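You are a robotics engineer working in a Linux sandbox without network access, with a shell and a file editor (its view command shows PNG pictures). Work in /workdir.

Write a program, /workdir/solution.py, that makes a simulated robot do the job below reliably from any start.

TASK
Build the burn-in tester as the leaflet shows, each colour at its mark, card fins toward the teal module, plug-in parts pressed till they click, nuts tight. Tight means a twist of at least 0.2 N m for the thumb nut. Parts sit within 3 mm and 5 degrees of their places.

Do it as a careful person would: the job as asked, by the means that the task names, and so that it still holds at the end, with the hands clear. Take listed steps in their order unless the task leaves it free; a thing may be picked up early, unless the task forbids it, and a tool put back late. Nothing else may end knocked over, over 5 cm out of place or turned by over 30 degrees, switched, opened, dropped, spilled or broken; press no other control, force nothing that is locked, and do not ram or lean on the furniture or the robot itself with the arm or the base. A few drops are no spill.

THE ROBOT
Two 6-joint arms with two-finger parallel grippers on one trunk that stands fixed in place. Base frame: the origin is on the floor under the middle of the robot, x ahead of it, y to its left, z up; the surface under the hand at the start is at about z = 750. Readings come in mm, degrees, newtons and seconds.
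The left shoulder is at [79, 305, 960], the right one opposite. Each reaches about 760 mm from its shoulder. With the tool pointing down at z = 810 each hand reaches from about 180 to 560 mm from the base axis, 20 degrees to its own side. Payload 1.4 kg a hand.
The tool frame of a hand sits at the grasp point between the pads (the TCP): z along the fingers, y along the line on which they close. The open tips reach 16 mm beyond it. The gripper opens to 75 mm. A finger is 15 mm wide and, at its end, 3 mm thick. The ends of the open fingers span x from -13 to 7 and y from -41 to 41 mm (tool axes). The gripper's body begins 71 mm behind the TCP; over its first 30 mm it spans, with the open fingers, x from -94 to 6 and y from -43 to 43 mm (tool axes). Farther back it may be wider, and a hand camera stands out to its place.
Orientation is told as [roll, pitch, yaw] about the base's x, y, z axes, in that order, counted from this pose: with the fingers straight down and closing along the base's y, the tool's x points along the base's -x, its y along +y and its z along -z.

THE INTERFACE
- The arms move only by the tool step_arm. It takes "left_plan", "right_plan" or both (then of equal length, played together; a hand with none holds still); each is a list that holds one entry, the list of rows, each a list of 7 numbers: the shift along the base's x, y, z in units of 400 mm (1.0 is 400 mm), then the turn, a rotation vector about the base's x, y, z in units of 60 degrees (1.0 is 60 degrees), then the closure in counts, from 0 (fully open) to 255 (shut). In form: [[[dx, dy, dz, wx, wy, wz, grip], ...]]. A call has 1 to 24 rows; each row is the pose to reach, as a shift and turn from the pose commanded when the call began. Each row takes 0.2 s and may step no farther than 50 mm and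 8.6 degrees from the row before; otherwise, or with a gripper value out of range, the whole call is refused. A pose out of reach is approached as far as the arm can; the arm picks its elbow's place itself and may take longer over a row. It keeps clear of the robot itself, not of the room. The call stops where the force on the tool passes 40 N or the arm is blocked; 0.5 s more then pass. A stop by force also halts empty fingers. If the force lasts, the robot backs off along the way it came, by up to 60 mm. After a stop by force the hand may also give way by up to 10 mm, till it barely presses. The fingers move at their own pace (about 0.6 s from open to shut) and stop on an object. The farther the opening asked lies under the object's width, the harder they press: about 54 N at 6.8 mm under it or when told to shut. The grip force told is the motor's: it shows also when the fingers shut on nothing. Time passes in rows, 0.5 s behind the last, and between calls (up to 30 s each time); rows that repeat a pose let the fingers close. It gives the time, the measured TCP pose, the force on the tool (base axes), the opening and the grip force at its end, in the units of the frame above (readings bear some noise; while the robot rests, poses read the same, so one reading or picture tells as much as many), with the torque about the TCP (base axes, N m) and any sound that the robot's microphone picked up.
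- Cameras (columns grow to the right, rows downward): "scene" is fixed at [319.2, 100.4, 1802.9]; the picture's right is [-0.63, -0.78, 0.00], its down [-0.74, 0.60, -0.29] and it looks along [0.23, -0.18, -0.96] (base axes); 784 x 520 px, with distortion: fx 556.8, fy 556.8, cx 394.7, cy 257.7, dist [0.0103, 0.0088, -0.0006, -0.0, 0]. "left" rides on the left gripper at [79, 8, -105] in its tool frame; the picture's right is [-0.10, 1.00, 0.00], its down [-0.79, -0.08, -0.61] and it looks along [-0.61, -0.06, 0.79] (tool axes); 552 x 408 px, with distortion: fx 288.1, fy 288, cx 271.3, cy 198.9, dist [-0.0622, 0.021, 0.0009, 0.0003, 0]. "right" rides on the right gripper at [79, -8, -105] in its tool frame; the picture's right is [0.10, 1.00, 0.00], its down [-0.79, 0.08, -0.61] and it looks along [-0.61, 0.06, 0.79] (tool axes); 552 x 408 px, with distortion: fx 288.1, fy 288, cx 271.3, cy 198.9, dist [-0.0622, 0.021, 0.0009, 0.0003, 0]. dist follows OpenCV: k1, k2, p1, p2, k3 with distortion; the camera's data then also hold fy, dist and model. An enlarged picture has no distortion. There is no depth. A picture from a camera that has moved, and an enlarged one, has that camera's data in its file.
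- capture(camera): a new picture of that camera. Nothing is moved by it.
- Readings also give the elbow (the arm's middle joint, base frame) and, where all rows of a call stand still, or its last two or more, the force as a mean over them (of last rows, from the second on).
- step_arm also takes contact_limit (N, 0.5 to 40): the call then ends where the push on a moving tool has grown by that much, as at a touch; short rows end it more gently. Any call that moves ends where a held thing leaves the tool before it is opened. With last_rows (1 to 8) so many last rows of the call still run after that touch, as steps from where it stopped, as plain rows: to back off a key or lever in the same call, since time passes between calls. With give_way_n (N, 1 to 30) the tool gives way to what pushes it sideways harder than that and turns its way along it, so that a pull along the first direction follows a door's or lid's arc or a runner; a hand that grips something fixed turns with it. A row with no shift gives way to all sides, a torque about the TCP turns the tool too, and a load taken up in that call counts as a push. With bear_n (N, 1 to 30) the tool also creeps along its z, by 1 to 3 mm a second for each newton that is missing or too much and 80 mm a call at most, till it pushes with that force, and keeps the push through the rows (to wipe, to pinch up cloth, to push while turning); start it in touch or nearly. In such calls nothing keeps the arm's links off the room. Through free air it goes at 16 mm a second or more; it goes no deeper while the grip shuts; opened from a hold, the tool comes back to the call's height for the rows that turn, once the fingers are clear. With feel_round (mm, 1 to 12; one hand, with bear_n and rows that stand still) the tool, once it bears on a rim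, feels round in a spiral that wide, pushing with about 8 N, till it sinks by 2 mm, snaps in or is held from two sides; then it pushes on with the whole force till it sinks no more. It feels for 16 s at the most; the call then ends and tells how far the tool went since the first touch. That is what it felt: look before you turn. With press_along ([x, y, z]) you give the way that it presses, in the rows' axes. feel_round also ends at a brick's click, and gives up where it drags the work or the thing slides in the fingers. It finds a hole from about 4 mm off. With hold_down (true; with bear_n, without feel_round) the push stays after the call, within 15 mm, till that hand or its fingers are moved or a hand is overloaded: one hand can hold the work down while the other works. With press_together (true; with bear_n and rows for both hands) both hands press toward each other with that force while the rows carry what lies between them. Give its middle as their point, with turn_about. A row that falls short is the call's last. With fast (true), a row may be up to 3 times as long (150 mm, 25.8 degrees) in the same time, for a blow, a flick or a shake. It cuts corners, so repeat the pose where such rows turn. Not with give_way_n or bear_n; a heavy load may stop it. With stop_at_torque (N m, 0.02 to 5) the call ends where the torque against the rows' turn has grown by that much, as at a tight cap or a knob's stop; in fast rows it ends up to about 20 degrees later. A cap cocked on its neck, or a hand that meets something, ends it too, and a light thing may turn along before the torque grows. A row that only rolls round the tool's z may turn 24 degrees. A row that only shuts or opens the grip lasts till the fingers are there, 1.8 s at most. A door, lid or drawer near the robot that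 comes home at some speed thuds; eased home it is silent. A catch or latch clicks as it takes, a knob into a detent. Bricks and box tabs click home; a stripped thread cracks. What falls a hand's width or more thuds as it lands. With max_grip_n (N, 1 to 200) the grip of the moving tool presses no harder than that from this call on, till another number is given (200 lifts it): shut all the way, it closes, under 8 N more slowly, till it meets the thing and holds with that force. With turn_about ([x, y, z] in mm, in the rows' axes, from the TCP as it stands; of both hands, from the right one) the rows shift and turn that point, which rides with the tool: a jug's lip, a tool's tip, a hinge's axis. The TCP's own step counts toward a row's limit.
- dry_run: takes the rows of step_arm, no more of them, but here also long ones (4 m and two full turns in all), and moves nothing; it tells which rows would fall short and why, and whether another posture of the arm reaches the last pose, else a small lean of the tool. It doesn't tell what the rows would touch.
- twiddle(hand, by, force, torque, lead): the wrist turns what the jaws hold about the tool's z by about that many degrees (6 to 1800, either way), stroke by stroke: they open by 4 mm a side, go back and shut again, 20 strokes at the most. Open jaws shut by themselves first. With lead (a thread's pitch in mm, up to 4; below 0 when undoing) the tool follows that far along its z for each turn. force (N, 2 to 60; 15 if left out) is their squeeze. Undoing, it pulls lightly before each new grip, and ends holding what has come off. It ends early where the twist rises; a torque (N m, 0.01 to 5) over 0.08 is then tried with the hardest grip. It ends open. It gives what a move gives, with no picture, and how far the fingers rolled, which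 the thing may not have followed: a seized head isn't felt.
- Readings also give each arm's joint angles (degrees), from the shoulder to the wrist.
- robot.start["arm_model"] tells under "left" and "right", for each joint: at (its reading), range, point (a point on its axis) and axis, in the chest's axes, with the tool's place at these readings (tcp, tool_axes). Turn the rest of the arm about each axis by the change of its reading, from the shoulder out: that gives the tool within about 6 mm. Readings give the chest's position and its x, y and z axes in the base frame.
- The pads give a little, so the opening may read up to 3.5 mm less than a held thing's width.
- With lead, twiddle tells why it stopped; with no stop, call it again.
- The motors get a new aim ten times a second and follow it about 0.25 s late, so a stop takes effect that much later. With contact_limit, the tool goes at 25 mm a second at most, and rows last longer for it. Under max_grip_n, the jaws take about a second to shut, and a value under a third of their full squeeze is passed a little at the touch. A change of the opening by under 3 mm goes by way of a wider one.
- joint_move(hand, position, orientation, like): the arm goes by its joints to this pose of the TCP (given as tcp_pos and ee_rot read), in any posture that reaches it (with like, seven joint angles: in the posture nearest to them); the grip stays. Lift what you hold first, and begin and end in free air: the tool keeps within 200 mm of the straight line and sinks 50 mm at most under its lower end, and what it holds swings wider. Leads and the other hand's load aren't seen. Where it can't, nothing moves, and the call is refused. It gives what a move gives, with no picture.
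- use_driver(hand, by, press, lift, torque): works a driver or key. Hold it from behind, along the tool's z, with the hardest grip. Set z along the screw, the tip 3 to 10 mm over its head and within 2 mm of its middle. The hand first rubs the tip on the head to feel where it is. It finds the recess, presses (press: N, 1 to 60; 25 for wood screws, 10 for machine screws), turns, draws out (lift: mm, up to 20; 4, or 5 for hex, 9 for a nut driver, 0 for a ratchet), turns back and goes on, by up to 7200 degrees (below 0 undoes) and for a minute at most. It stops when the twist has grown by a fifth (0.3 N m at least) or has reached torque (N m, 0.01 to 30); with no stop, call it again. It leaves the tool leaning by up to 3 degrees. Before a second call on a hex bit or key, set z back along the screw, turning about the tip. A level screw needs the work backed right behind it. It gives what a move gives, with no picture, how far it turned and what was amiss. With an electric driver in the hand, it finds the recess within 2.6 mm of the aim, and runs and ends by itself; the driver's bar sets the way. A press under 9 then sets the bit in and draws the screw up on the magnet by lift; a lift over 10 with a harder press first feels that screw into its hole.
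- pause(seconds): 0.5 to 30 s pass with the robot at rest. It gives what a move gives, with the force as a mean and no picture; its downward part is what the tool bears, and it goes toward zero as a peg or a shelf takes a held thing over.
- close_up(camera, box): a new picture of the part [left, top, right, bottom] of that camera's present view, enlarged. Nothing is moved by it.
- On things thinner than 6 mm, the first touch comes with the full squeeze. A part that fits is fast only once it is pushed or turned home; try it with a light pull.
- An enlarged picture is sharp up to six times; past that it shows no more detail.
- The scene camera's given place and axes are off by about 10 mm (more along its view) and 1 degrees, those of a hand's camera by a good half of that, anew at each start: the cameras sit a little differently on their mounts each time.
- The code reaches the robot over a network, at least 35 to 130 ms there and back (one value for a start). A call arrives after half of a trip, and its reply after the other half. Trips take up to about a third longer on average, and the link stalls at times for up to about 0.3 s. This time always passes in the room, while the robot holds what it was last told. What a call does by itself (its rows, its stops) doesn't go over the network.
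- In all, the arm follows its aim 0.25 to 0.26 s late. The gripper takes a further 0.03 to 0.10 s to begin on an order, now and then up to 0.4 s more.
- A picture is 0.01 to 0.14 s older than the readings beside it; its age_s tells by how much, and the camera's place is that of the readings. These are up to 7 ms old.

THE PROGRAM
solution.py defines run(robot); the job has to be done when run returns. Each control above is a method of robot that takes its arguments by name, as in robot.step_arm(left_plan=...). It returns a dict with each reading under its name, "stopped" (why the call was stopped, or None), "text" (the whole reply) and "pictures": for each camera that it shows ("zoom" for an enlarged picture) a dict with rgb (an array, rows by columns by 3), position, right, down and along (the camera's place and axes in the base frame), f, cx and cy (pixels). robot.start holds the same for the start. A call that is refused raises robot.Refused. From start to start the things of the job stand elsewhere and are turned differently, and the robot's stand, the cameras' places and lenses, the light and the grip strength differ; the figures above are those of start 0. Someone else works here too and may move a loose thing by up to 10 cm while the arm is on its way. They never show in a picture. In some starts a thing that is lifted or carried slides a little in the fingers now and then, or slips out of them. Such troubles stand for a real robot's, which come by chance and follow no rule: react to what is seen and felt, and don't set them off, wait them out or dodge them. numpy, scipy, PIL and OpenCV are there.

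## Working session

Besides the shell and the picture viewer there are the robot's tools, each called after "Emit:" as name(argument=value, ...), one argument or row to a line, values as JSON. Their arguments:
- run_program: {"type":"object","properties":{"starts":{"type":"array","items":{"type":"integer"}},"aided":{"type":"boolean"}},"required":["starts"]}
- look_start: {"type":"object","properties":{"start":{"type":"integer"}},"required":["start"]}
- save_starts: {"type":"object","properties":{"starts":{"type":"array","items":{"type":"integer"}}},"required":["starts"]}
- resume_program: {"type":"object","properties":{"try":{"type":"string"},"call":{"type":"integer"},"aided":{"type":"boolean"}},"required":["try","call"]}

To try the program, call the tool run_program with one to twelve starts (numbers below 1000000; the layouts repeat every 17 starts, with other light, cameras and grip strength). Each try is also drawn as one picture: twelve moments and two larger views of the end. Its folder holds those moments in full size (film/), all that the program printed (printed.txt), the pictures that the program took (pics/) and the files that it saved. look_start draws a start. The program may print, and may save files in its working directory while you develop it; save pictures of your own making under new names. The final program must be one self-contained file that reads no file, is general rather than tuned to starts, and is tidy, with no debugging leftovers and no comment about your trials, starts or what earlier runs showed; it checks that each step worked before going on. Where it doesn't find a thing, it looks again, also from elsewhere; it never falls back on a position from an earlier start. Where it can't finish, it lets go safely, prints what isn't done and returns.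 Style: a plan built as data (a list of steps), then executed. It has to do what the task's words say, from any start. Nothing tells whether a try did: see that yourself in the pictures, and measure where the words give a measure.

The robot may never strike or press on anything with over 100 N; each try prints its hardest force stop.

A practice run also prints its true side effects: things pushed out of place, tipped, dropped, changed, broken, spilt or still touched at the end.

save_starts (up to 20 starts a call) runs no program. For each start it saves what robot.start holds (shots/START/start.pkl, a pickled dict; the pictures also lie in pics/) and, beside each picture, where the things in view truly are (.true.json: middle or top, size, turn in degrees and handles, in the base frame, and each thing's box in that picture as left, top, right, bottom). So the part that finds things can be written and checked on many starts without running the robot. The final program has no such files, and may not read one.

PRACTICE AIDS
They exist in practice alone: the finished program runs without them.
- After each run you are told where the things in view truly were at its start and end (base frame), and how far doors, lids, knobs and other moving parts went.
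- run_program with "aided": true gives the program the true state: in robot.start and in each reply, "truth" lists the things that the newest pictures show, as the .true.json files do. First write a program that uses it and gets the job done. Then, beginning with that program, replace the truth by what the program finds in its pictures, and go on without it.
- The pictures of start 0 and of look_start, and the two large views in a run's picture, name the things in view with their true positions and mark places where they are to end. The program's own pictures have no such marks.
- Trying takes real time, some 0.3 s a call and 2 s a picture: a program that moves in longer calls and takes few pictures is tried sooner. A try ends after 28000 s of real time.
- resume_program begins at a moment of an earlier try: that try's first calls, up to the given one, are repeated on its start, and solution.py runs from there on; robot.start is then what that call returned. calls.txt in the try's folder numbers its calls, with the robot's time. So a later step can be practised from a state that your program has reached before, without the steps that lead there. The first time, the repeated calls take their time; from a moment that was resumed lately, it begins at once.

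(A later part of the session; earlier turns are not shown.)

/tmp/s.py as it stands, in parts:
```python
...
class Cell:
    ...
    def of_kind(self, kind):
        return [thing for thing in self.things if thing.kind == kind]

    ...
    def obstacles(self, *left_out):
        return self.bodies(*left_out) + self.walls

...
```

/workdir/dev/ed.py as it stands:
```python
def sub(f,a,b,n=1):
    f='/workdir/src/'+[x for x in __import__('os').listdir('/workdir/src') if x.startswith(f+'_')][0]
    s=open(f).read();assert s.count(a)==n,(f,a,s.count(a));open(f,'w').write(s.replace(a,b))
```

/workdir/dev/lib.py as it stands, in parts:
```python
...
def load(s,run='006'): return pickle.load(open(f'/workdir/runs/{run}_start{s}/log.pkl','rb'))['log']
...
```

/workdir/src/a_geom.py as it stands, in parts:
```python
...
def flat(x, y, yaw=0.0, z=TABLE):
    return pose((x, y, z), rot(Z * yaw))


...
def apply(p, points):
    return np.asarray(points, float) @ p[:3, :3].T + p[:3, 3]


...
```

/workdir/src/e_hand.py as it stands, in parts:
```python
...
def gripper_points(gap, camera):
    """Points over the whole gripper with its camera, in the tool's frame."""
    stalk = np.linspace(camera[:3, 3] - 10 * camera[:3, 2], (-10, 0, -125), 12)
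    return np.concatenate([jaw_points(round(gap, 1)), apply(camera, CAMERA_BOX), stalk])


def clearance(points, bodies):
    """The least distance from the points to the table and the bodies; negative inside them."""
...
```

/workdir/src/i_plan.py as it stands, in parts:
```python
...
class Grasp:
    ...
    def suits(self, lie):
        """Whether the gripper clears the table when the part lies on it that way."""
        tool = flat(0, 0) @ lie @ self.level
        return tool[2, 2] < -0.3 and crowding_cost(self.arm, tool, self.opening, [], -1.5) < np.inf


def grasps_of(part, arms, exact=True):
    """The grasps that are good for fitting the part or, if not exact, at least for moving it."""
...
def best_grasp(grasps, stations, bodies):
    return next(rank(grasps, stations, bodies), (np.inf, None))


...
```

Emit:
run_program(
  starts=[18,19,21,23,24,26,28,29,30,31],
  aided=true,
)

```text
start 18: the program ran to its end; ended at 1713 s after 1172 calls; force stops 0; side effects: none; picture: runs/033_start18/film.png
truly, at the start (base frame, mm): retaining bar middle [644.0, -331.0, 766.0], turned -100.0 degrees; fan cartridge middle [572.0, 279.0, 784.0], turned -86.0 degrees; fan cartridge middle [579.0, 183.0, 784.0], turned -86.0 degrees; plug-in relay middle [466.0, -262.0, 767.0], turned -115.0 degrees; plug-in relay middle [597.0, -463.0, 767.0], turned -89.0 degrees; power module middle [573.0, -285.0, 763.0], turned -95.0 degrees; network module middle [567.0, -225.0, 763.0], turned -88.0 degrees; red computer card middle [435.0, 204.0, 786.0], turned -94.0 degrees; yellow computer card middle [430.0, 140.0, 786.0], turned -94.0 degrees; green computer card middle [439.0, 268.0, 786.0], turned -94.0 degrees; white computer card middle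 [432.0, 172.0, 786.0], turned -94.0 degrees; orange computer card middle [437.0, 236.0, 786.0], turned -94.0 degrees; purple blade fuse middle [395.0, -208.0, 764.0], turned -104.0 degrees; orange blade fuse middle [404.0, -173.0, 764.0], turned -104.0 degrees; orange blade fuse middle [386.0, -243.0, 764.0], turned -104.0 degrees; purple blade fuse middle [369.0, -313.0, 764.0], turned -104.0 degrees
truly, at the end (base frame, mm): retaining bar middle [644.0, -331.0, 766.0], turned -100.0 degrees; fan cartridge middle [488.0, -59.0, 793.0], turned -87.0 degrees; fan cartridge middle [359.0, 293.0, 780.0], turned 76.0 degrees; plug-in relay middle [478.0, -130.0, 780.0], turned -87.0 degrees; plug-in relay middle [468.0, 82.0, 780.0], turned -87.0 degrees; power module middle [366.0, 78.0, 776.0], turned -87.0 degrees; network module middle [375.0, -134.0, 776.0], turned 93.0 degrees; red computer card middle [435.0, 204.0, 786.0], turned -94.0 degrees; yellow computer card middle [430.0, 140.0, 786.0], turned -94.0 degrees; green computer card middle [439.0, 268.0, 786.0], turned -94.0 degrees; white computer card middle [432.0, 172.0, 786.0], turned -94.0 degrees; orange computer card middle [437.0, 236.0, 786.0], turned -94.0 degrees; purple blade fuse middle [397.0, -221.0, 764.0], turned -104.0 degrees; orange blade fuse middle [405.0, -186.0, 764.0], turned -104.0 degrees; orange blade fuse middle [388.0, -255.0, 764.0], turned -104.0 degrees; purple blade fuse middle [371.0, -325.0, 764.0], turned -103.0 degrees
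fit module 2 of 2: the teal module slipped out of the fingers
fit fan 1 of 2: the fan slipped out of the fingers
fit fan 1 of 2: the fan does not go in
fit fan 1 of 2: the fan does not go in
fit fan 1 of 2: the fan does not go in
fit fan 1 of 2: the fan does not go in
NOT DONE 9 fit fan 1 of 2
fit bar 1 of 1: no hand can bring a bar to its seat
fit bar 1 of 1: no hand can bring a bar to its seat
fit bar 1 of 1: no hand can bring a bar to its seat
fit bar 1 of 1: no hand can bring a bar to its seat
fit bar 1 of 1: no hand can bring a bar to its seat
NOT DONE 20 fit bar 1 of 1
fit nut 2 of 2: the nut slipped out of the fingers
done

start 19: the program ran to its end; ended at 1630 s after 779 calls; force stops 0; side effects: br fan0 on the floor; picture: runs/033_start19/film.png
truly, at the start (base frame, mm): retaining bar middle [645.0, -339.0, 766.0], turned -100.0 degrees; fan cartridge middle [625.0, 235.0, 784.0], turned -57.0 degrees; fan cartridge middle [677.0, 154.0, 784.0], turned -57.0 degrees; plug-in relay middle [520.0, -374.0, 767.0], turned -67.0 degrees; plug-in relay middle [498.0, -297.0, 767.0], turned -82.0 degrees; power module middle [561.0, -308.0, 763.0], turned -87.0 degrees; network module middle [577.0, -222.0, 763.0], turned -90.0 degrees; red computer card middle [411.0, 201.0, 786.0], turned -95.0 degrees; yellow computer card middle [405.0, 138.0, 786.0], turned -95.0 degrees; green computer card middle [417.0, 265.0, 786.0], turned -95.0 degrees; white computer card middle [408.0, 169.0, 786.0], turned -95.0 degrees; orange computer card middle [414.0, 233.0, 786.0], turned -95.0 degrees; purple blade fuse middle [421.0, -207.0, 764.0], turned -89.0 degrees; orange blade fuse middle [421.0, -171.0, 764.0], turned -89.0 degrees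; orange blade fuse middle [422.0, -243.0, 764.0], turned -89.0 degrees; purple blade fuse middle [422.0, -315.0, 764.0], turned -89.0 degrees
truly, at the end (base frame, mm): retaining bar middle [645.0, -339.0, 766.0], turned -100.0 degrees; fan cartridge middle [-307.0, -420.0, 7.0], turned -99.0 degrees; fan cartridge middle [461.0, -60.0, 793.0], turned -89.0 degrees; plug-in relay middle [448.0, -130.0, 780.0], turned -90.0 degrees; plug-in relay middle [447.0, 82.0, 780.0], turned -90.0 degrees; power module middle [344.0, 82.0, 776.0], turned -90.0 degrees; network module middle [259.0, -97.0, 765.0], turned 144.0 degrees; red computer card middle [411.0, 201.0, 786.0], turned -95.0 degrees; yellow computer card middle [405.0, 138.0, 786.0], turned -95.0 degrees; green computer card middle [417.0, 265.0, 786.0], turned -95.0 degrees; white computer card middle [408.0, 169.0, 786.0], turned -95.0 degrees; orange computer card middle [414.0, 233.0, 786.0], turned -95.0 degrees; purple blade fuse middle [422.0, -218.0, 764.0], turned -90.0 degrees; orange blade fuse middle [422.0, -182.0, 764.0], turned -90.0 degrees; thumb nut middle [730.0, -166.0, 757.0], turned -119.0 degrees; thumb nut middle [402.0, -103.0, 851.0], turned -66.0 degrees
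fit module 2 of 2: the teal module slipped out of the fingers
fit module 2 of 2: the right arm was stopped on its way
fit module 2 of 2: the right arm was stopped on its way
fit module 2 of 2: the right arm was stopped on its way
fit module 2 of 2: the right arm was stopped on its way
NOT DONE 4 fit module 2 of 2
fit fan 2 of 2: the fan slipped out of the fingers
fit fan 1 of 2: the fan has moved
fit fan 1 of 2: the right arm was stopped on its way
fit fan 1 of 2: the fan slipped out of the fingers
fit fan 1 of 2: no hand can bring a fan to its seat
fit fan 1 of 2: no hand can bring a fan to its seat
NOT DONE 9 fit fan 1 of 2
fit bar 1 of 1: no hand can bring a bar to its seat
fit bar 1 of 1: no hand can bring a bar to its seat
fit bar 1 of 1: no hand can bring a bar to its seat
fit bar 1 of 1: no hand can bring a bar to its seat
fit bar 1 of 1: no hand can bring a bar to its seat
NOT DONE 20 fit bar 1 of 1
fit nut 2 of 2: the nut slipped out of the fingers
done

start 21: the program ran to its end; ended at 5918 s after 2480 calls; force stops 1, the hardest at 40 N; side effects: br relay0 on the floor; picture: runs/033_start21/film.png
truly, at the start (base frame, mm): retaining bar middle [660.0, -299.0, 766.0], turned -94.0 degrees; fan cartridge middle [625.0, 302.0, 784.0], turned -90.0 degrees; fan cartridge middle [626.0, 206.0, 784.0], turned -90.0 degrees; plug-in relay middle [563.0, -361.0, 767.0], turned -119.0 degrees; plug-in relay middle [546.0, -426.0, 767.0], turned -118.0 degrees; power module middle [558.0, -288.0, 763.0], turned -83.0 degrees; network module middle [557.0, -223.0, 763.0], turned -86.0 degrees; red computer card middle [484.0, 206.0, 786.0], turned -82.0 degrees; yellow computer card middle [493.0, 142.0, 786.0], turned -82.0 degrees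; green computer card middle [475.0, 269.0, 786.0], turned -82.0 degrees; white computer card middle [488.0, 174.0, 786.0], turned -82.0 degrees; orange computer card middle [479.0, 237.0, 786.0], turned -82.0 degrees; purple blade fuse middle [392.0, -205.0, 764.0], turned -102.0 degrees; orange blade fuse middle [399.0, -170.0, 764.0], turned -102.0 degrees; orange blade fuse middle [384.0, -240.0, 764.0], turned -102.0 degrees; purple blade fuse middle [369.0, -311.0, 764.0], turned -102.0 degrees
truly, at the end (base frame, mm): retaining bar middle [660.0, -299.0, 766.0], turned -94.0 degrees; fan cartridge middle [479.0, -59.0, 793.0], turned -91.0 degrees; fan cartridge middle [647.0, 206.0, 767.0], turned -88.0 degrees; plug-in relay middle [465.0, -129.0, 780.0], turned -90.0 degrees; power module middle [364.0, 84.0, 776.0], turned -91.0 degrees; network module middle [362.0, -127.0, 776.0], turned -91.0 degrees; red computer card middle [484.0, 206.0, 786.0], turned -82.0 degrees; yellow computer card middle [493.0, 142.0, 786.0], turned -82.0 degrees; green computer card middle [475.0, 269.0, 786.0], turned -82.0 degrees; white computer card middle [488.0, 174.0, 786.0], turned -82.0 degrees; orange computer card middle [479.0, 237.0, 786.0], turned -82.0 degrees; purple blade fuse middle [390.0, -216.0, 764.0], turned -102.0 degrees; orange blade fuse middle [397.0, -181.0, 764.0], turned -102.0 degrees; orange blade fuse middle [383.0, -252.0, 764.0], turned -102.0 degrees; purple blade fuse middle [368.0, -322.0, 764.0], turned -100.0 degrees; orange blade fuse middle [375.0, -287.0, 764.0], turned -102.0 degrees
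fit relay 2 of 2: the relay slipped out of the fingers
fit relay 2 of 2: the relay does not go in
fit relay 2 of 2: the relay slipped out of the fingers
fit relay 1 of 2: the relay is not where it was
fit relay 1 of 2: the relay is nowhere to be seen
fit relay 1 of 2: the relay is nowhere to be seen
fit relay 1 of 2: the relay is nowhere to be seen
fit relay 1 of 2: the relay is nowhere to be seen
NOT DONE 7 fit relay 1 of 2
fit fan 1 of 2: the fan slipped out of the fingers
fit fan 1 of 2: the relay is nowhere to be seen
fit fan 1 of 2: the relay is nowhere to be seen
fit fan 1 of 2: the relay is nowhere to be seen
fit fan 1 of 2: the relay is nowhere to be seen
NOT DONE 9 fit fan 1 of 2
fit bar 1 of 1: no hand can bring a bar to its seat
fit bar 1 of 1: the relay is nowhere to be seen
fit bar 1 of 1: the relay is nowhere to be seen
fit bar 1 of 1: the relay is nowhere to be seen
fit bar 1 of 1: the relay is nowhere to be seen
NOT DONE 20 fit bar 1 of 1
fit nut 2 of 2: the nut slipped out of the fingers
fit nut 2 of 2: the relay is nowhere to be seen
fit nut 2 of 2: the relay is nowhere to be seen
fit nut 2 of 2: the relay is nowhere to be seen
fit nut 2 of 2: the relay is nowhere to be seen
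NOT DONE 21 fit nut 2 of 2
done

start 23: the program ran to its end; ended at 601 s after 408 calls; force stops 0; side effects: none; picture: runs/033_start23/film.png
truly, at the start (base frame, mm): retaining bar middle [662.0, -338.0, 766.0], turned -88.0 degrees; fan cartridge middle [676.0, 266.0, 784.0], turned -74.0 degrees; fan cartridge middle [703.0, 174.0, 784.0], turned -74.0 degrees; plug-in relay middle [510.0, -390.0, 767.0], turned -94.0 degrees; plug-in relay middle [514.0, -439.0, 767.0], turned -117.0 degrees; power module middle [563.0, -308.0, 763.0], turned -86.0 degrees; network module middle [563.0, -234.0, 763.0], turned -90.0 degrees; red computer card middle [459.0, 218.0, 786.0], turned -113.0 degrees; yellow computer card middle [434.0, 159.0, 786.0], turned -113.0 degrees; green computer card middle [484.0, 277.0, 786.0], turned -113.0 degrees; white computer card middle [446.0, 188.0, 786.0], turned -113.0 degrees; orange computer card middle [471.0, 247.0, 786.0], turned -113.0 degrees; purple blade fuse middle [374.0, -262.0, 764.0], turned -66.0 degrees; orange blade fuse middle [359.0, -229.0, 764.0], turned -66.0 degrees; orange blade fuse middle [388.0, -295.0, 764.0], turned -66.0 degrees; purple blade fuse middle [417.0, -361.0, 764.0], turned -66.0 degrees
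truly, at the end (base frame, mm): retaining bar middle [662.0, -338.0, 766.0], turned -88.0 degrees; fan cartridge middle [484.0, -75.0, 793.0], turned -88.0 degrees; fan cartridge middle [482.0, -3.0, 793.0], turned 91.0 degrees; plug-in relay middle [472.0, -145.0, 780.0], turned 91.0 degrees; plug-in relay middle [468.0, 67.0, 780.0], turned -89.0 degrees; power module middle [365.0, 65.0, 776.0], turned -89.0 degrees; network module middle [369.0, -147.0, 776.0], turned -89.0 degrees; red computer card middle [459.0, 218.0, 786.0], turned -113.0 degrees; yellow computer card middle [434.0, 159.0, 786.0], turned -113.0 degrees; green computer card middle [484.0, 277.0, 786.0], turned -113.0 degrees; white computer card middle [446.0, 188.0, 786.0], turned -113.0 degrees; orange computer card middle [471.0, 247.0, 786.0], turned -113.0 degrees; purple blade fuse middle [374.0, -262.0, 764.0], turned -66.0 degrees; orange blade fuse middle [359.0, -229.0, 764.0], turned -66.0 degrees; orange blade fuse middle [388.0, -295.0, 764.0], turned -66.0 degrees; purple blade fuse middle [417.0, -361.0, 764.0], turned -66.0 degrees
fit relay 2 of 2: the relay slipped out of the fingers
fit fan 1 of 2: the fan slipped out of the fingers
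fit bar 1 of 1: no hand can bring a bar to its seat
fit bar 1 of 1: no hand can bring a bar to its seat
fit bar 1 of 1: no hand can bring a bar to its seat
fit bar 1 of 1: no hand can bring a bar to its seat
fit bar 1 of 1: no hand can bring a bar to its seat
NOT DONE 20 fit bar 1 of 1
fit nut 2 of 2: the nut slipped out of the fingers
done

start 24: the program ran to its end; ended at 689 s after 458 calls; force stops 0; side effects: none; picture: runs/033_start24/film.png
truly, at the start (base frame, mm): retaining bar middle [649.0, -316.0, 766.0], turned -104.0 degrees; fan cartridge middle [620.0, 235.0, 784.0], turned -81.0 degrees; fan cartridge middle [636.0, 140.0, 784.0], turned -81.0 degrees; plug-in relay middle [493.0, -287.0, 767.0], turned -83.0 degrees; plug-in relay middle [464.0, -446.0, 767.0], turned -80.0 degrees; power module middle [562.0, -303.0, 763.0], turned -97.0 degrees; network module middle [560.0, -222.0, 763.0], turned -87.0 degrees; red computer card middle [431.0, 206.0, 786.0], turned -95.0 degrees; yellow computer card middle [425.0, 143.0, 786.0], turned -95.0 degrees; green computer card middle [437.0, 270.0, 786.0], turned -95.0 degrees; white computer card middle [428.0, 174.0, 786.0], turned -95.0 degrees; orange computer card middle [434.0, 238.0, 786.0], turned -95.0 degrees; purple blade fuse middle [389.0, -241.0, 764.0], turned -111.0 degrees; orange blade fuse middle [402.0, -208.0, 764.0], turned -111.0 degrees; orange blade fuse middle [376.0, -275.0, 764.0], turned -111.0 degrees; purple blade fuse middle [350.0, -342.0, 764.0], turned -111.0 degrees
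truly, at the end (base frame, mm): retaining bar middle [649.0, -316.0, 766.0], turned -104.0 degrees; fan cartridge middle [466.0, 2.0, 793.0], turned 90.0 degrees; fan cartridge middle [465.0, -69.0, 793.0], turned -90.0 degrees; plug-in relay middle [453.0, -139.0, 780.0], turned -90.0 degrees; plug-in relay middle [453.0, 73.0, 781.0], turned -90.0 degrees; power module middle [349.0, 72.0, 776.0], turned -89.0 degrees; network module middle [350.0, -139.0, 776.0], turned -90.0 degrees; red computer card middle [431.0, 206.0, 786.0], turned -95.0 degrees; yellow computer card middle [425.0, 143.0, 786.0], turned -95.0 degrees; green computer card middle [437.0, 270.0, 786.0], turned -95.0 degrees; white computer card middle [428.0, 174.0, 786.0], turned -95.0 degrees; orange computer card middle [434.0, 238.0, 786.0], turned -95.0 degrees; purple blade fuse middle [389.0, -241.0, 764.0], turned -111.0 degrees; orange blade fuse middle [402.0, -208.0, 764.0], turned -111.0 degrees; orange blade fuse middle [376.0, -275.0, 764.0], turned -111.0 degrees; purple blade fuse middle [350.0, -342.0, 764.0], turned -111.0 degrees
fit module 2 of 2: the teal module is not where it was
fit relay 2 of 2: the relay slipped out of the fingers
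fit fan 2 of 2: the fan slipped out of the fingers
fit fan 1 of 2: no hand can bring a fan to its seat
fit bar 1 of 1: no hand can bring a bar to its seat
fit bar 1 of 1: no hand can bring a bar to its seat
fit bar 1 of 1: no hand can bring a bar to its seat
fit bar 1 of 1: no hand can bring a bar to its seat
fit bar 1 of 1: no hand can bring a bar to its seat
NOT DONE 20 fit bar 1 of 1
fit nut 2 of 2: the nut slipped out of the fingers
done

start 26: the program ran to its end; ended at 991 s after 566 calls; force stops 0; side effects: none; picture: runs/033_start26/film.png
truly, at the start (base frame, mm): retaining bar middle [659.0, -384.0, 766.0], turned -98.0 degrees; fan cartridge middle [677.0, 210.0, 784.0], turned -103.0 degrees; fan cartridge middle [656.0, 117.0, 784.0], turned -103.0 degrees; plug-in relay middle [599.0, -412.0, 767.0], turned -99.0 degrees; plug-in relay middle [543.0, -434.0, 767.0], turned -85.0 degrees; power module middle [558.0, -333.0, 763.0], turned -107.0 degrees; network module middle [558.0, -268.0, 763.0], turned -85.0 degrees; red computer card middle [528.0, 185.0, 786.0], turned -105.0 degrees; yellow computer card middle [511.0, 123.0, 786.0], turned -105.0 degrees; green computer card middle [544.0, 247.0, 786.0], turned -105.0 degrees; white computer card middle [519.0, 154.0, 786.0], turned -105.0 degrees; orange computer card middle [536.0, 216.0, 786.0], turned -105.0 degrees; purple blade fuse middle [448.0, -318.0, 764.0], turned -70.0 degrees; orange blade fuse middle [436.0, -284.0, 764.0], turned -70.0 degrees; orange blade fuse middle [460.0, -352.0, 764.0], turned -70.0 degrees; purple blade fuse middle [485.0, -420.0, 764.0], turned -70.0 degrees
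truly, at the end (base frame, mm): retaining bar middle [659.0, -384.0, 766.0], turned -98.0 degrees; fan cartridge middle [680.0, 209.0, 785.0], turned -103.0 degrees; fan cartridge middle [468.0, -109.0, 793.0], turned -92.0 degrees; plug-in relay middle [462.0, 34.0, 780.0], turned -93.0 degrees; plug-in relay middle [452.0, -178.0, 780.0], turned -93.0 degrees; power module middle [359.0, 39.0, 776.0], turned -93.0 degrees; network module middle [348.0, -173.0, 777.0], turned 87.0 degrees; red computer card middle [528.0, 185.0, 786.0], turned -105.0 degrees; yellow computer card middle [511.0, 123.0, 786.0], turned -105.0 degrees; green computer card middle [544.0, 247.0, 786.0], turned -105.0 degrees; white computer card middle [519.0, 154.0, 786.0], turned -105.0 degrees; orange computer card middle [536.0, 216.0, 786.0], turned -105.0 degrees; purple blade fuse middle [448.0, -318.0, 764.0], turned -70.0 degrees; orange blade fuse middle [436.0, -284.0, 764.0], turned -70.0 degrees; orange blade fuse middle [460.0, -352.0, 764.0], turned -70.0 degrees; purple blade fuse middle [485.0, -420.0, 764.0], turned -70.0 degrees
fit module 2 of 2: the teal module slipped out of the fingers
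fit fan 2 of 2: the fan slipped out of the fingers
fit fan 1 of 2: the fan has moved
fit fan 1 of 2: the fingers missed the fan
fit fan 1 of 2: the right arm was stopped on its way
fit fan 1 of 2: the right arm was stopped on its way
fit fan 1 of 2: the right arm was stopped on its way
NOT DONE 9 fit fan 1 of 2
fit bar 1 of 1: no hand can bring a bar to its seat
fit bar 1 of 1: no hand can bring a bar to its seat
fit bar 1 of 1: no hand can bring a bar to its seat
fit bar 1 of 1: no hand can bring a bar to its seat
fit bar 1 of 1: no hand can bring a bar to its seat
NOT DONE 20 fit bar 1 of 1
fit nut 2 of 2: the nut slipped out of the fingers
fit nut 2 of 2: the right arm was stopped on its way
fit nut 2 of 2: the right arm was stopped on its way
fit nut 2 of 2: the right arm was stopped on its way
done

start 28: the program ran to its end; ended at 1760 s after 1113 calls; force stops 38, the hardest at 48 N; side effects: none; picture: runs/033_start28/film.png
truly, at the start (base frame, mm): retaining bar middle [655.0, -404.0, 766.0], turned -81.0 degrees; fan cartridge middle [691.0, 224.0, 784.0], turned -110.0 degrees; fan cartridge middle [658.0, 134.0, 784.0], turned -110.0 degrees; plug-in relay middle [579.0, -401.0, 767.0], turned -77.0 degrees; plug-in relay middle [522.0, -491.0, 767.0], turned -99.0 degrees; power module middle [645.0, -278.0, 763.0], turned -88.0 degrees; network module middle [568.0, -265.0, 763.0], turned -83.0 degrees; red computer card middle [495.0, 191.0, 786.0], turned -106.0 degrees; yellow computer card middle [477.0, 129.0, 786.0], turned -106.0 degrees; green computer card middle [512.0, 253.0, 786.0], turned -106.0 degrees; white computer card middle [486.0, 160.0, 786.0], turned -106.0 degrees; orange computer card middle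 [503.0, 222.0, 786.0], turned -106.0 degrees; purple blade fuse middle [435.0, -200.0, 764.0], turned -89.0 degrees; orange blade fuse middle [435.0, -164.0, 764.0], turned -89.0 degrees; orange blade fuse middle [435.0, -236.0, 764.0], turned -89.0 degrees; purple blade fuse middle [436.0, -308.0, 764.0], turned -89.0 degrees
truly, at the end (base frame, mm): retaining bar middle [655.0, -404.0, 766.0], turned -81.0 degrees; fan cartridge middle [627.0, 10.0, 757.0], turned -161.0 degrees; fan cartridge middle [470.0, -78.0, 793.0], turned -90.0 degrees; plug-in relay middle [459.0, 64.0, 780.0], turned -91.0 degrees; plug-in relay middle [456.0, -148.0, 780.0], turned -91.0 degrees; power module middle [356.0, 65.0, 776.0], turned -91.0 degrees; network module middle [348.0, -299.0, 763.0], turned -162.0 degrees; red computer card middle [495.0, 191.0, 786.0], turned -106.0 degrees; yellow computer card middle [477.0, 129.0, 786.0], turned -106.0 degrees; green computer card middle [512.0, 253.0, 786.0], turned -106.0 degrees; white computer card middle [486.0, 160.0, 786.0], turned -106.0 degrees; orange computer card middle [503.0, 222.0, 786.0], turned -106.0 degrees; purple blade fuse middle [403.0, -228.0, 764.0], turned -73.0 degrees; orange blade fuse middle [393.0, -194.0, 764.0], turned -73.0 degrees; thumb nut middle [726.0, -254.0, 757.0], turned -101.0 degrees; thumb nut middle [411.0, -121.0, 851.0], turned -23.0 degrees
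fit module 2 of 2: the teal module slipped out of the fingers
fit module 2 of 2: the right arm was stopped on its way
fit module 2 of 2: the teal module does not go in
fit module 2 of 2: the teal module does not go in
fit module 2 of 2: the teal module does not go in
NOT DONE 4 fit module 2 of 2
fit fan 1 of 2: the fan slipped out of the fingers
fit fan 1 of 2: no hand can bring a fan to its seat
fit fan 1 of 2: no hand can bring a fan to its seat
fit fan 1 of 2: no hand can bring a fan to its seat
fit fan 1 of 2: no hand can bring a fan to its seat
NOT DONE 9 fit fan 1 of 2
fit bar 1 of 1: no hand can bring a bar to its seat
fit bar 1 of 1: no hand can bring a bar to its seat
fit bar 1 of 1: no hand can bring a bar to its seat
fit bar 1 of 1: no hand can bring a bar to its seat
fit bar 1 of 1: no hand can bring a bar to its seat
NOT DONE 20 fit bar 1 of 1
fit nut 2 of 2: the nut slipped out of the fingers
done

start 29: the program ran to its end; ended at 1442 s after 911 calls; force stops 0; side effects: none; picture: runs/033_start29/film.png
truly, at the start (base frame, mm): retaining bar middle [650.0, -400.0, 766.0], turned -96.0 degrees; fan cartridge middle [663.0, 245.0, 784.0], turned -101.0 degrees; fan cartridge middle [645.0, 151.0, 784.0], turned -101.0 degrees; plug-in relay middle [585.0, -418.0, 767.0], turned -110.0 degrees; plug-in relay middle [492.0, -456.0, 767.0], turned -105.0 degrees; power module middle [569.0, -352.0, 763.0], turned -87.0 degrees; network module middle [574.0, -280.0, 763.0], turned -94.0 degrees; red computer card middle [492.0, 169.0, 786.0], turned -86.0 degrees; yellow computer card middle [496.0, 105.0, 786.0], turned -86.0 degrees; green computer card middle [488.0, 233.0, 786.0], turned -86.0 degrees; white computer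 card middle [494.0, 137.0, 786.0], turned -86.0 degrees; orange computer card middle [490.0, 201.0, 786.0], turned -86.0 degrees; purple blade fuse middle [375.0, -318.0, 764.0], turned -64.0 degrees; orange blade fuse middle [359.0, -286.0, 764.0], turned -64.0 degrees; orange blade fuse middle [391.0, -351.0, 764.0], turned -64.0 degrees; purple blade fuse middle [423.0, -415.0, 764.0], turned -64.0 degrees
truly, at the end (base frame, mm): retaining bar middle [650.0, -400.0, 766.0], turned -96.0 degrees; fan cartridge middle [469.0, -118.0, 793.0], turned -91.0 degrees; fan cartridge middle [472.0, -46.0, 793.0], turned 88.0 degrees; plug-in relay middle [461.0, 25.0, 780.0], turned 88.0 degrees; plug-in relay middle [454.0, -187.0, 780.0], turned -93.0 degrees; power module middle [358.0, 28.0, 776.0], turned -92.0 degrees; network module middle [351.0, -184.0, 776.0], turned -92.0 degrees; red computer card middle [492.0, 169.0, 786.0], turned -86.0 degrees; yellow computer card middle [496.0, 105.0, 786.0], turned -86.0 degrees; green computer card middle [488.0, 233.0, 786.0], turned -86.0 degrees; white computer card middle [494.0, 137.0, 786.0], turned -86.0 degrees; orange computer card middle [490.0, 201.0, 786.0], turned -86.0 degrees; purple blade fuse middle [375.0, -318.0, 764.0], turned -64.0 degrees; orange blade fuse middle [359.0, -286.0, 764.0], turned -64.0 degrees; thumb nut middle [710.0, -231.0, 757.0], turned -60.0 degrees; thumb nut middle [409.0, -159.0, 836.0], turned -105.0 degrees
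fit module 1 of 2: the grey module is not where it was
fit relay 1 of 2: the relay slipped out of the fingers
fit fan 1 of 2: the fan slipped out of the fingers
fit bar 1 of 1: no hand can bring a bar to its seat
fit bar 1 of 1: no hand can bring a bar to its seat
fit bar 1 of 1: no hand can bring a bar to its seat
fit bar 1 of 1: no hand can bring a bar to its seat
fit bar 1 of 1: no hand can bring a bar to its seat
NOT DONE 20 fit bar 1 of 1
fit nut 2 of 2: the nut slipped out of the fingers
fit nut 2 of 2: the fingers missed the nut
fit nut 2 of 2: the nut does not go in
fit nut 2 of 2: the nut does not go in
done

start 30: the program ran to its end; ended at 1659 s after 1114 calls; force stops 0; side effects: none; picture: runs/033_start30/film.png
truly, at the start (base frame, mm): retaining bar middle [651.0, -389.0, 766.0], turned -92.0 degrees; fan cartridge middle [671.0, 203.0, 784.0], turned -122.0 degrees; fan cartridge middle [620.0, 122.0, 784.0], turned -122.0 degrees; plug-in relay middle [506.0, -331.0, 767.0], turned -100.0 degrees; plug-in relay middle [553.0, -455.0, 767.0], turned -107.0 degrees; power module middle [561.0, -333.0, 763.0], turned -88.0 degrees; network module middle [584.0, -271.0, 763.0], turned -100.0 degrees; red computer card middle [472.0, 171.0, 786.0], turned -110.0 degrees; yellow computer card middle [450.0, 110.0, 786.0], turned -110.0 degrees; green computer card middle [494.0, 231.0, 786.0], turned -110.0 degrees; white computer card middle [461.0, 141.0, 786.0], turned -110.0 degrees; orange computer card middle [483.0, 201.0, 786.0], turned -110.0 degrees; purple blade fuse middle [452.0, -314.0, 764.0], turned -85.0 degrees; orange blade fuse middle [449.0, -278.0, 764.0], turned -85.0 degrees; orange blade fuse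 middle [455.0, -350.0, 764.0], turned -85.0 degrees; purple blade fuse middle [460.0, -421.0, 764.0], turned -85.0 degrees
truly, at the end (base frame, mm): retaining bar middle [651.0, -389.0, 766.0], turned -92.0 degrees; fan cartridge middle [372.0, -311.0, 780.0], turned 90.0 degrees; fan cartridge middle [465.0, -126.0, 793.0], turned -95.0 degrees; plug-in relay middle [447.0, -195.0, 780.0], turned -95.0 degrees; plug-in relay middle [463.0, 17.0, 780.0], turned 86.0 degrees; power module middle [360.0, 24.0, 776.0], turned -95.0 degrees; network module middle [344.0, -187.0, 776.0], turned -95.0 degrees; red computer card middle [472.0, 171.0, 786.0], turned -110.0 degrees; yellow computer card middle [450.0, 110.0, 786.0], turned -110.0 degrees; green computer card middle [494.0, 231.0, 786.0], turned -110.0 degrees; white computer card middle [461.0, 141.0, 786.0], turned -110.0 degrees; orange computer card middle [483.0, 201.0, 786.0], turned -110.0 degrees; purple blade fuse middle [452.0, -314.0, 764.0], turned -85.0 degrees; orange blade fuse middle [449.0, -278.0, 764.0], turned -85.0 degrees; orange blade fuse middle [455.0, -350.0, 764.0], turned -85.0 degrees; purple blade fuse middle [460.0, -421.0, 764.0], turned -85.0 degrees
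fit relay 1 of 2: the relay slipped out of the fingers
fit fan 1 of 2: the fan slipped out of the fingers
fit fan 1 of 2: the fan does not go in
fit fan 1 of 2: the fan does not go in
fit fan 1 of 2: the fan does not go in
fit fan 1 of 2: the fan does not go in
NOT DONE 9 fit fan 1 of 2
fit bar 1 of 1: no hand can bring a bar to its seat
fit bar 1 of 1: no hand can bring a bar to its seat
fit bar 1 of 1: no hand can bring a bar to its seat
fit bar 1 of 1: no hand can bring a bar to its seat
fit bar 1 of 1: no hand can bring a bar to its seat
NOT DONE 20 fit bar 1 of 1
fit nut 2 of 2: the nut slipped out of the fingers
done

start 31: the program ran to its end; ended at 844 s after 530 calls; force stops 0; side effects: none; picture: runs/033_start31/film.png
truly, at the start (base frame, mm): retaining bar middle [659.0, -374.0, 766.0], turned -83.0 degrees; fan cartridge middle [683.0, 207.0, 784.0], turned -99.0 degrees; fan cartridge middle [668.0, 112.0, 784.0], turned -99.0 degrees; plug-in relay middle [534.0, -411.0, 767.0], turned -123.0 degrees; plug-in relay middle [524.0, -511.0, 767.0], turned -76.0 degrees; power module middle [558.0, -339.0, 763.0], turned -80.0 degrees; network module middle [589.0, -283.0, 763.0], turned -93.0 degrees; red computer card middle [483.0, 186.0, 786.0], turned -127.0 degrees; yellow computer card middle [444.0, 135.0, 786.0], turned -127.0 degrees; green computer card middle [521.0, 237.0, 786.0], turned -127.0 degrees; white computer card middle [463.0, 161.0, 786.0], turned -127.0 degrees; orange computer card middle [502.0, 212.0, 786.0], turned -127.0 degrees; purple blade fuse middle [436.0, -320.0, 764.0], turned -110.0 degrees; orange blade fuse middle [448.0, -286.0, 764.0], turned -110.0 degrees; orange blade fuse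 middle [424.0, -354.0, 764.0], turned -110.0 degrees; purple blade fuse middle [399.0, -422.0, 764.0], turned -110.0 degrees
truly, at the end (base frame, mm): retaining bar middle [659.0, -374.0, 766.0], turned -83.0 degrees; fan cartridge middle [476.0, -112.0, 793.0], turned -92.0 degrees; fan cartridge middle [529.0, 7.0, 765.0], turned -55.0 degrees; plug-in relay middle [460.0, -181.0, 780.0], turned 87.0 degrees; plug-in relay middle [469.0, 31.0, 780.0], turned -93.0 degrees; power module middle [366.0, 35.0, 776.0], turned -92.0 degrees; network module middle [357.0, -177.0, 776.0], turned -93.0 degrees; red computer card middle [483.0, 186.0, 786.0], turned -127.0 degrees; yellow computer card middle [444.0, 135.0, 786.0], turned -127.0 degrees; green computer card middle [521.0, 237.0, 786.0], turned -127.0 degrees; white computer card middle [463.0, 161.0, 786.0], turned -127.0 degrees; orange computer card middle [502.0, 212.0, 786.0], turned -127.0 degrees; purple blade fuse middle [436.0, -320.0, 764.0], turned -110.0 degrees; orange blade fuse middle [448.0, -286.0, 764.0], turned -110.0 degrees; thumb nut middle [415.0, -152.0, 851.0], turned -150.0 degrees; thumb nut middle [722.0, -283.0, 757.0], turned -65.0 degrees
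fit relay 2 of 2: the relay slipped out of the fingers
fit fan 1 of 2: the fan slipped out of the fingers
fit fan 1 of 2: no hand can bring a fan to its seat
fit fan 1 of 2: no hand can bring a fan to its seat
fit fan 1 of 2: no hand can bring a fan to its seat
fit fan 1 of 2: no hand can bring a fan to its seat
NOT DONE 9 fit fan 1 of 2
fit bar 1 of 1: no hand can bring a bar to its seat
fit bar 1 of 1: no hand can bring a bar to its seat
fit bar 1 of 1: no hand can bring a bar to its seat
fit bar 1 of 1: no hand can bring a bar to its seat
fit bar 1 of 1: no hand can bring a bar to its seat
NOT DONE 20 fit bar 1 of 1
fit nut 2 of 2: the nut slipped out of the fingers
done
```

```bash
cd /workdir; cat > dev/w4.py <<'E'
from h import *
c=pickle.load(open('/workdir/runs/033_start23/ck_20.pkl','rb'));p=c.of_kind('bar')[0];A=list(c.arms.values())
print(p.lies,p.astray)
G=grasps_of(p,A,False);print(len(G),sum(g.suits(p.lies[0]) for g in G))
B=c.obstacles(p)
print(best_grasp(G,[Station(p.pose)],B)[0])
for g in G[:400:25]:
    t=flat(0,0)@p.lies[0]@g.level;P=gripper_points(g.opening,g.arm.camera);print(g.cant,g.tilt,clearance(apply(t,P),[]),g.suits(p.lies[0]))
E
dev/py /workdir/dev/w4.py
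```

```text
[array([[1., 0., 0., 0.],
       [0., 1., 0., 0.],
       [0., 0., 1., 0.],
       [0., 0., 0., 1.]])] False
2040 110
27.797675339720495
0 0 1.5 True
0 50 -0.23856753620623294 True
0 41 -0.4740308157253139 True
-19 6 -2.5915630994998082 False
-16 30 -4.129165124598899 False
16 34 -4.243901642432206 False
19 38 -4.316038750397638 False
21 42 -4.345225003756241 False
-21 47 -4.321111550121259 False
-19 51 -4.2534583105657475 False
-16 58 -18.235046331966373 False
16 0 -2.0 False
19 24 -3.8784653331316576 False
21 33 -4.219192901735369 False
-21 38 -4.316038750397638 False
-19 42 -4.345225003756241 False
```

```bash
cd /workdir; cat > dev/e.py <<'E'
from ed import sub
sub('i',"        tool = flat(0, 0) @ lie @ self.level\n","        tool = flat(0, 0, 0, TABLE + 3 * bool(self.cant)) @ lie @ self.level\n")
E
dev/py /workdir/dev/e.py
(dev/py /workdir/dev/feas.py 0 1 2 3 4 5 6 7 8 9 10 11 12 13 14 15 16 > /tmp/feas.txt 2>&1 &)
for s in 18 19 23 24; do echo "=== $s"; grep -E "STEP|DROP|TROUBLE|FOUND|spots|== |hops|set down" runs/033_start$s/log.txt | awk '/STEP 20/{skip=1} /STEP 21/{skip=0} !skip' | grep -v "STEP [0-3] " | cut -c1-170; done
```

```text
=== 18
 198 #### STEP 4 fit module 2 of 2
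 198 ==  teal module right 30 21 6.06
 210 DROP at row 8
 215 TROUBLE fit module 2 of 2 the teal module slipped out of the fingers
 270  spots teal module 0.32 [550.0 -254.8 769.9] 0.40 [370.4 -147.9 767.7] 0.14 [482.5 -72.9 769.9]
 378  FOUND teal module 2.27 [369.2 -144.9 785.9] [0.0 -0.0 1.0]
 391 == stage teal module left 30 0 [380.0 350.0 0.0 -0.0 -0.0 -90.0]
 419  set down [-0.9 -0.1 0.4 -0.1 0.3 0.0] [0.7 -0.2 3.7] 29.10
 423 ==  teal module left 30 24 6.00
 471  hops 0
 478 #### STEP 5 fit module 1 of 2
 478 ==  grey module right 30 24 6.00
 567  hops 2
 572 #### STEP 6 fit relay 2 of 2
 572 ==  relay right 28 12 0.00
 613  hops 0
 618 #### STEP 7 fit relay 1 of 2
 618 ==  relay right 28 21 48.97
 660  hops 0
 664 #### STEP 8 fit fan 2 of 2
 665 ==  fan left 60 30 9.00
 720  hops 0
 727 #### STEP 9 fit fan 1 of 2
 727 ==  fan left 60 18 7.07
 741 DROP at row 2
 744 TROUBLE fit fan 1 of 2 the fan slipped out of the fingers
 790  spots fan 0.58 [602.0 174.7 762.5] 0.40 [814.4 -159.1 762.5] 0.37 [571.2 151.9 785.0] 0.35 [833.9 -71.6 785.0]
 811  FOUND fan 3.03 [602.6 173.7 769.4] [-1.0 -0.0 0.3]
 822 == stage fan left -52 0 [350.0 320.0 0.0 0.0 0.0 -75.0]
 847  set down [0.9 2.1 0.4 0.3 0.2 0.2] [2.2 1.9 -0.6] 59.10
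 851 ==  fan left 60 12 5.42
1230 TROUBLE fit fan 1 of 2 the fan does not go in
1613 TROUBLE fit fan 1 of 2 the fan does not go in
1946 TROUBLE fit fan 1 of 2 the fan does not go in
2304 TROUBLE fit fan 1 of 2 the fan does not go in
2319  set down [1.0 0.6 3.9 0.2 0.4 0.0] [-0.2 0.1 4.8] 58.90
2596 #### STEP 21 fit nut 2 of 2
2602 == stage nut right 48 0 [440.0 -310.0 0.0 0.0 0.0 0.0]
2619 DROP at row 8
2623 TROUBLE fit nut 2 of 2 the nut slipped out of the fingers
2659  spots fan 0.78 [352.0 289.0 785.0] 0.41 [814.4 -159.1 762.5] 0.35 [833.9 -71.6 785.0] 0.04 [322.6 -181.1 785.0]
2680  FOUND fan 3.39 [350.8 288.5 782.4] [0.0 0.0 1.0]
2698  spots nut 0.91 [595.5 -193.2 762.0] 0.45 [712.7 -158.5 762.0] 0.26 [580.6 -232.0 767.6] 0.25 [647.2 -75.1 767.6]
2716  FOUND nut 3.20 [599.6 -198.7 758.8] [-0.0 -0.0 1.0]
2728 == stage nut right 24 0 [440.0 -310.0 0.0 0.0 0.0 45.0]
2753  set down [-2.3 -1.7 2.8 -0.1 0.3 -0.3] [-5.5 -0.9 6.1] 24.80
2756 ==  nut right 24.50 0 6.00
2818  hops 0
=== 19
 200 #### STEP 4 fit module 2 of 2
 200 ==  teal module right 30 21 6.06
 216 DROP at row 9
 220 TROUBLE fit module 2 of 2 the teal module slipped out of the fingers
 288  spots teal module 0.70 [266.8 -97.2 769.9] 0.29 [565.3 -296.7 767.8] 0.15 [798.3 -327.6 781.1] 0.19 [353.4 -158.1 781.1]
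 313  FOUND teal module 3.26 [264.3 -101.0 768.3] [0.0 1.0 0.0]
 336 == stage teal module right 52 0 [350.0 -220.0 0.0 0.0 0.0 180.0]
 345 TROUBLE fit module 2 of 2 the right arm was stopped on its way
 412  spots teal module 0.76 [267.1 -96.6 769.9] 0.14 [798.3 -327.6 781.1] 0.19 [353.4 -158.1 781.1] 0.10 [478.0 -65.9 769.9]
 447  FOUND teal module 3.23 [264.3 -101.1 768.6] [0.0 1.0 0.0]
 466 == stage teal module right 52 0 [350.0 -220.0 0.0 0.0 0.0 180.0]
 474 TROUBLE fit module 2 of 2 the right arm was stopped on its way
 537  spots teal module 0.76 [267.1 -96.6 769.9] 0.14 [798.3 -327.6 781.1] 0.12 [353.4 -158.1 781.1] 0.06 [478.0 -67.6 769.9]
 558  FOUND teal module 3.28 [264.4 -101.0 767.8] [0.0 1.0 0.0]
 575 == stage teal module right 52 0 [350.0 -220.0 0.0 0.0 0.0 180.0]
 585 TROUBLE fit module 2 of 2 the right arm was stopped on its way
 641  spots teal module 0.76 [266.8 -97.2 769.9] 0.14 [798.3 -327.6 781.1] 0.12 [353.4 -158.1 781.1] 0.06 [478.0 -65.9 769.9]
 661  FOUND teal module 3.31 [263.9 -100.9 767.9] [0.0 1.0 0.0]
 676 == stage teal module right 52 0 [350.0 -220.0 0.0 0.0 0.0 180.0]
 683 TROUBLE fit module 2 of 2 the right arm was stopped on its way
 692 #### STEP 5 fit module 1 of 2
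 693 ==  grey module right 30 24 6.00
 741  hops 0
 748 #### STEP 6 fit relay 2 of 2
 748 ==  relay right 28 12 0.00
 786  hops 0
 790 #### STEP 7 fit relay 1 of 2
 790 ==  relay right 28 24 12.41
 832  hops 0
 838 #### STEP 8 fit fan 2 of 2
 838 ==  fan left 60 35 13.71
 856 DROP at row 8
 860 TROUBLE fit fan 2 of 2 the fan slipped out of the fingers
 918  spots teal module 0.76 [266.8 -97.2 769.9] 0.14 [798.3 -327.6 781.1] 0.14 [342.5 -157.0 781.1] 0.06 [483.1 -54.8 781.1]
 960  FOUND teal module 3.37 [264.2 -101.3 767.4] [0.0 1.0 0.0]
 982  spots fan 0.73 [548.2 40.1 762.5] 0.37 [636.6 237.5 762.5] 0.31 [473.9 11.8 785.0] 0.28 [827.7 -328.0 762.5]
1007  FOUND fan 3.64 [549.4 36.5 760.0] [-1.0 -0.0 0.0]
1014 ==  fan left 15 54 75.28
1071  hops 0
1078 #### STEP 9 fit fan 1 of 2
1082 == stage fan left -56 0 [350.0 320.0 0.0 0.0 0.0 -75.0]
1099 TROUBLE fit fan 1 of 2 the fan has moved
1169  spots teal module 0.76 [266.8 -97.2 769.9] 0.14 [798.3 -327.6 781.1] 0.13 [353.7 -157.5 781.1] 0.13 [535.8 -15.0 767.8]
1199  FOUND teal module 3.41 [264.8 -101.5 767.2] [0.0 1.0 0.0]
1223  spots fan 0.75 [529.6 2.4 762.5] 0.28 [827.3 -328.1 762.5] 0.17 [815.9 -309.4 785.0] 0.19 [389.3 -3.1 785.0]
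1248  FOUND fan 3.59 [530.6 -1.8 760.0] [-1.0 -0.0 0.0]
1266 == stage fan right -72 0 [320.0 -340.0 7.5 -69.3 69.3 69.3]
1295  set down [-1.2 -1.6 2.0 -0.3 0.3 0.1] [-0.8 0.9 5.4] 59.10
1305 == stage fan right -56 0 [320.0 170.0 0.0 0.0 0.0 0.0]
1340 TROUBLE fit fan 1 of 2 the right arm was stopped on its way
1408  spots teal module 0.76 [267.1 -96.6 769.9] 0.14 [798.3 -327.6 781.1] 0.13 [353.7 -157.5 781.1] 0.03 [504.8 -138.5 781.1]
1412 TROUBLE fit fan 1 of 2 the fan slipped out of the fingers
1458  spots teal module 0.76 [266.8 -97.2 769.9] 0.15 [797.4 -329.2 781.1] 0.13 [353.7 -157.5 781.1] 0.03 [504.8 -138.5 781.1]
1483  FOUND teal module 3.37 [264.8 -101.5 767.7] [0.0 1.0 0.0]
1506  spots fan 0.33 [267.6 -99.3 762.5] 0.27 [306.6 -308.2 785.0] 0.27 [827.6 -325.8 762.5] 0.14 [682.8 137.1 762.5]
1566  FOUND fan 1.68 [845.1 -334.0 802.5] [0.5 0.1 0.8]
1577 TROUBLE fit fan 1 of 2 no hand can bring a fan to its seat
1619  spots teal module 0.76 [266.8 -97.2 769.9] 0.14 [795.6 -326.5 781.1] 0.13 [353.3 -157.6 781.1] 0.03 [504.8 -138.5 781.1]
1643  FOUND teal module 3.32 [265.0 -101.5 767.3] [0.0 1.0 0.0]
1664  spots fan 0.51 [827.4 -328.0 762.5] 0.40 [816.7 -311.9 785.0] 0.32 [267.6 -99.3 762.5] 0.17 [687.3 139.7 762.5]
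1707  FOUND fan 2.34 [805.2 -295.2 814.8] [0.5 -0.0 0.9]
1717 TROUBLE fit fan 1 of 2 no hand can bring a fan to its seat
2364 #### STEP 21 fit nut 2 of 2
2370 == stage nut right 43 0 [350.0 -310.0 0.0 0.0 0.0 0.0]
2384 DROP at row 2
2387 TROUBLE fit nut 2 of 2 the nut slipped out of the fingers
2436  spots teal module 0.76 [266.8 -97.2 769.9] 0.13 [353.7 -157.5 781.1] 0.04 [771.5 -383.1 767.8] 0.03 [504.2 -136.4 781.1]
2465  FOUND teal module 3.35 [265.0 -101.7 767.1] [0.0 1.0 0.0]
2486  spots fan 0.40 [815.9 -309.4 785.0] 0.14 [636.8 238.5 762.5] 0.14 [693.7 143.5 762.5] 0.09 [267.3 -99.6 762.5]
2566  FOUND fan 2.29 [805.0 -295.0 815.4] [0.5 -0.0 0.9]
2586  spots nut 0.91 [672.7 -230.1 762.0] 0.45 [735.2 -175.2 762.0] 0.19 [674.6 -395.3 767.6] 0.21 [679.6 -344.3 767.6]
2605  FOUND nut 2.97 [675.9 -237.7 758.4] [-0.0 0.0 1.0]
2618 == stage nut right 43 10 [350.0 -310.0 0.0 0.0 0.0 165.0]
2645  set down [1.3 -1.8 5.4 -1.0 -0.5 0.2] [-2.6 0.8 8.7] 23.90
2649 ==  nut right 24.50 0 6.00
2720  hops 0
=== 23
 161 #### STEP 4 fit module 2 of 2
 161 ==  teal module right 30 21 6.06
 199  hops 0
 205 #### STEP 5 fit module 1 of 2
 205 ==  grey module right 30 24 6.00
 249  hops 0
 255 #### STEP 6 fit relay 2 of 2
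 255 ==  relay right 28 12 0.22
 269 DROP at row 3
 272 TROUBLE fit relay 2 of 2 the relay slipped out of the fingers
 320  spots relay 0.66 [488.8 -322.7 771.5] 0.41 [493.7 -442.9 771.5] 0.28 [488.3 -393.0 771.5] 0.25 [511.4 -252.9 771.5]
 350  FOUND relay 2.87 [490.0 -326.3 772.8] [0.0 0.0 1.0]
 358 ==  relay right 21 6 3.00
 405  hops 0
 413 #### STEP 7 fit relay 1 of 2
 413 ==  relay right 28 21 13.88
 457  hops 0
 462 #### STEP 8 fit fan 2 of 2
 462 ==  fan left 60 40 14.00
 518  hops 0
 524 #### STEP 9 fit fan 1 of 2
 524 ==  fan left 60 48 39.66
 539 DROP at row 5
 542 TROUBLE fit fan 1 of 2 the fan slipped out of the fingers
 588  spots fan 0.73 [547.5 66.8 762.5] 0.38 [690.4 152.9 762.5] 0.28 [663.9 263.0 762.5] 0.13 [534.2 -123.5 785.0]
 604  FOUND fan 3.71 [548.4 64.3 760.0] [-1.0 -0.0 0.0]
 616 == stage fan left -54 0 [290.0 140.0 0.0 -0.0 -0.0 -105.0]
 641  set down [0.4 0.4 -2.1 0.5 0.2 -0.0] [-1.6 -0.4 2.5] 59.00
 644 ==  fan left 60 18 7.09
 695  hops 0
 828 #### STEP 21 fit nut 2 of 2
 832 == stage nut right 41 0 [440.0 -280.0 0.0 0.0 0.0 15.0]
 847 DROP at row 5
 850 TROUBLE fit nut 2 of 2 the nut slipped out of the fingers
 902  spots nut 0.86 [570.8 -249.4 762.0] 0.38 [688.4 -75.7 762.0] 0.26 [665.6 -206.0 767.6] 0.26 [497.8 -269.6 767.6]
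 935  FOUND nut 3.32 [575.1 -254.4 757.6] [0.0 -0.0 1.0]
 941 ==  nut right 24.50 0 6.14
 992  hops 0
=== 24
 173 #### STEP 4 fit module 2 of 2
 173 ==  teal module right 30 21 6.06
 179 TROUBLE fit module 2 of 2 the teal module is not where it was
 223 ==  teal module right 52 40 30.24
 267  hops 0
 271 #### STEP 5 fit module 1 of 2
 271 ==  grey module right 30 24 6.00
 313  hops 0
 317 #### STEP 6 fit relay 2 of 2
 317 ==  relay right 28 12 0.00
 332 DROP at row 10
 337 TROUBLE fit relay 2 of 2 the relay slipped out of the fingers
 388  spots relay 0.67 [458.3 -192.4 771.5] 0.23 [519.1 -460.2 771.5] 0.27 [492.8 -292.2 771.5] 0.24 [488.4 -93.4 765.4]
 414  FOUND relay 3.27 [457.6 -194.0 768.0] [-0.0 -0.0 1.0]
 423 ==  relay right 28 12 0.00
 457  hops 0
 462 #### STEP 7 fit relay 1 of 2
 463 ==  relay right 21 40 42.74
 510  hops 0
 516 #### STEP 8 fit fan 2 of 2
 516 ==  fan left 60 30 9.18
 532 DROP at row 10
 537 TROUBLE fit fan 2 of 2 the fan slipped out of the fingers
 583  spots fan 0.68 [518.5 -13.0 762.5] 0.38 [628.4 234.6 762.5] 0.30 [647.8 124.0 762.5] 0.19 [553.0 -95.9 785.0]
 601  FOUND fan 3.14 [512.2 -13.1 770.6] [-0.9 -0.0 0.5]
 609 ==  fan left 60 40 14.00
 654  hops 0
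 660 #### STEP 9 fit fan 1 of 2
 665 TROUBLE fit fan 1 of 2 no hand can bring a fan to its seat
 714  spots fan 0.68 [517.8 -13.2 762.5] 0.20 [644.8 122.9 762.5] 0.19 [555.5 -102.9 785.0] 0.15 [398.2 154.1 785.0]
 740  FOUND fan 3.10 [512.6 -13.5 770.3] [-0.9 -0.0 0.5]
 754 == stage fan right -50 0 [320.0 -250.0 0.0 0.0 0.0 -30.0]
 783  set down [0.4 0.2 6.7 -0.0 0.0 -0.2] [-0.6 0.6 0.9] 58.90
 787 ==  fan right 60 12 4.86
 839  hops 0
 992 #### STEP 21 fit nut 2 of 2
 994 == stage nut right 43 0 [440.0 -310.0 0.0 0.0 0.0 60.0]
1005 DROP at row 4
1007 TROUBLE fit nut 2 of 2 the nut slipped out of the fingers
1053  spots nut 0.96 [692.4 -195.6 762.0] 0.49 [741.0 -188.8 762.0] 0.16 [674.5 -401.9 767.6] 0.16 [671.1 -396.7 767.6]
1076  FOUND nut 3.42 [694.6 -199.3 758.6] [0.0 -0.0 1.0]
1094 == stage nut right 43 0 [440.0 -310.0 0.0 0.0 0.0 60.0]
1123  set down [-1.2 -0.6 0.9 0.0 0.4 0.0] [-1.5 1.6 3.1] 23.20
1127 ==  nut right 24.50 0 6.00
1190  hops 0
```

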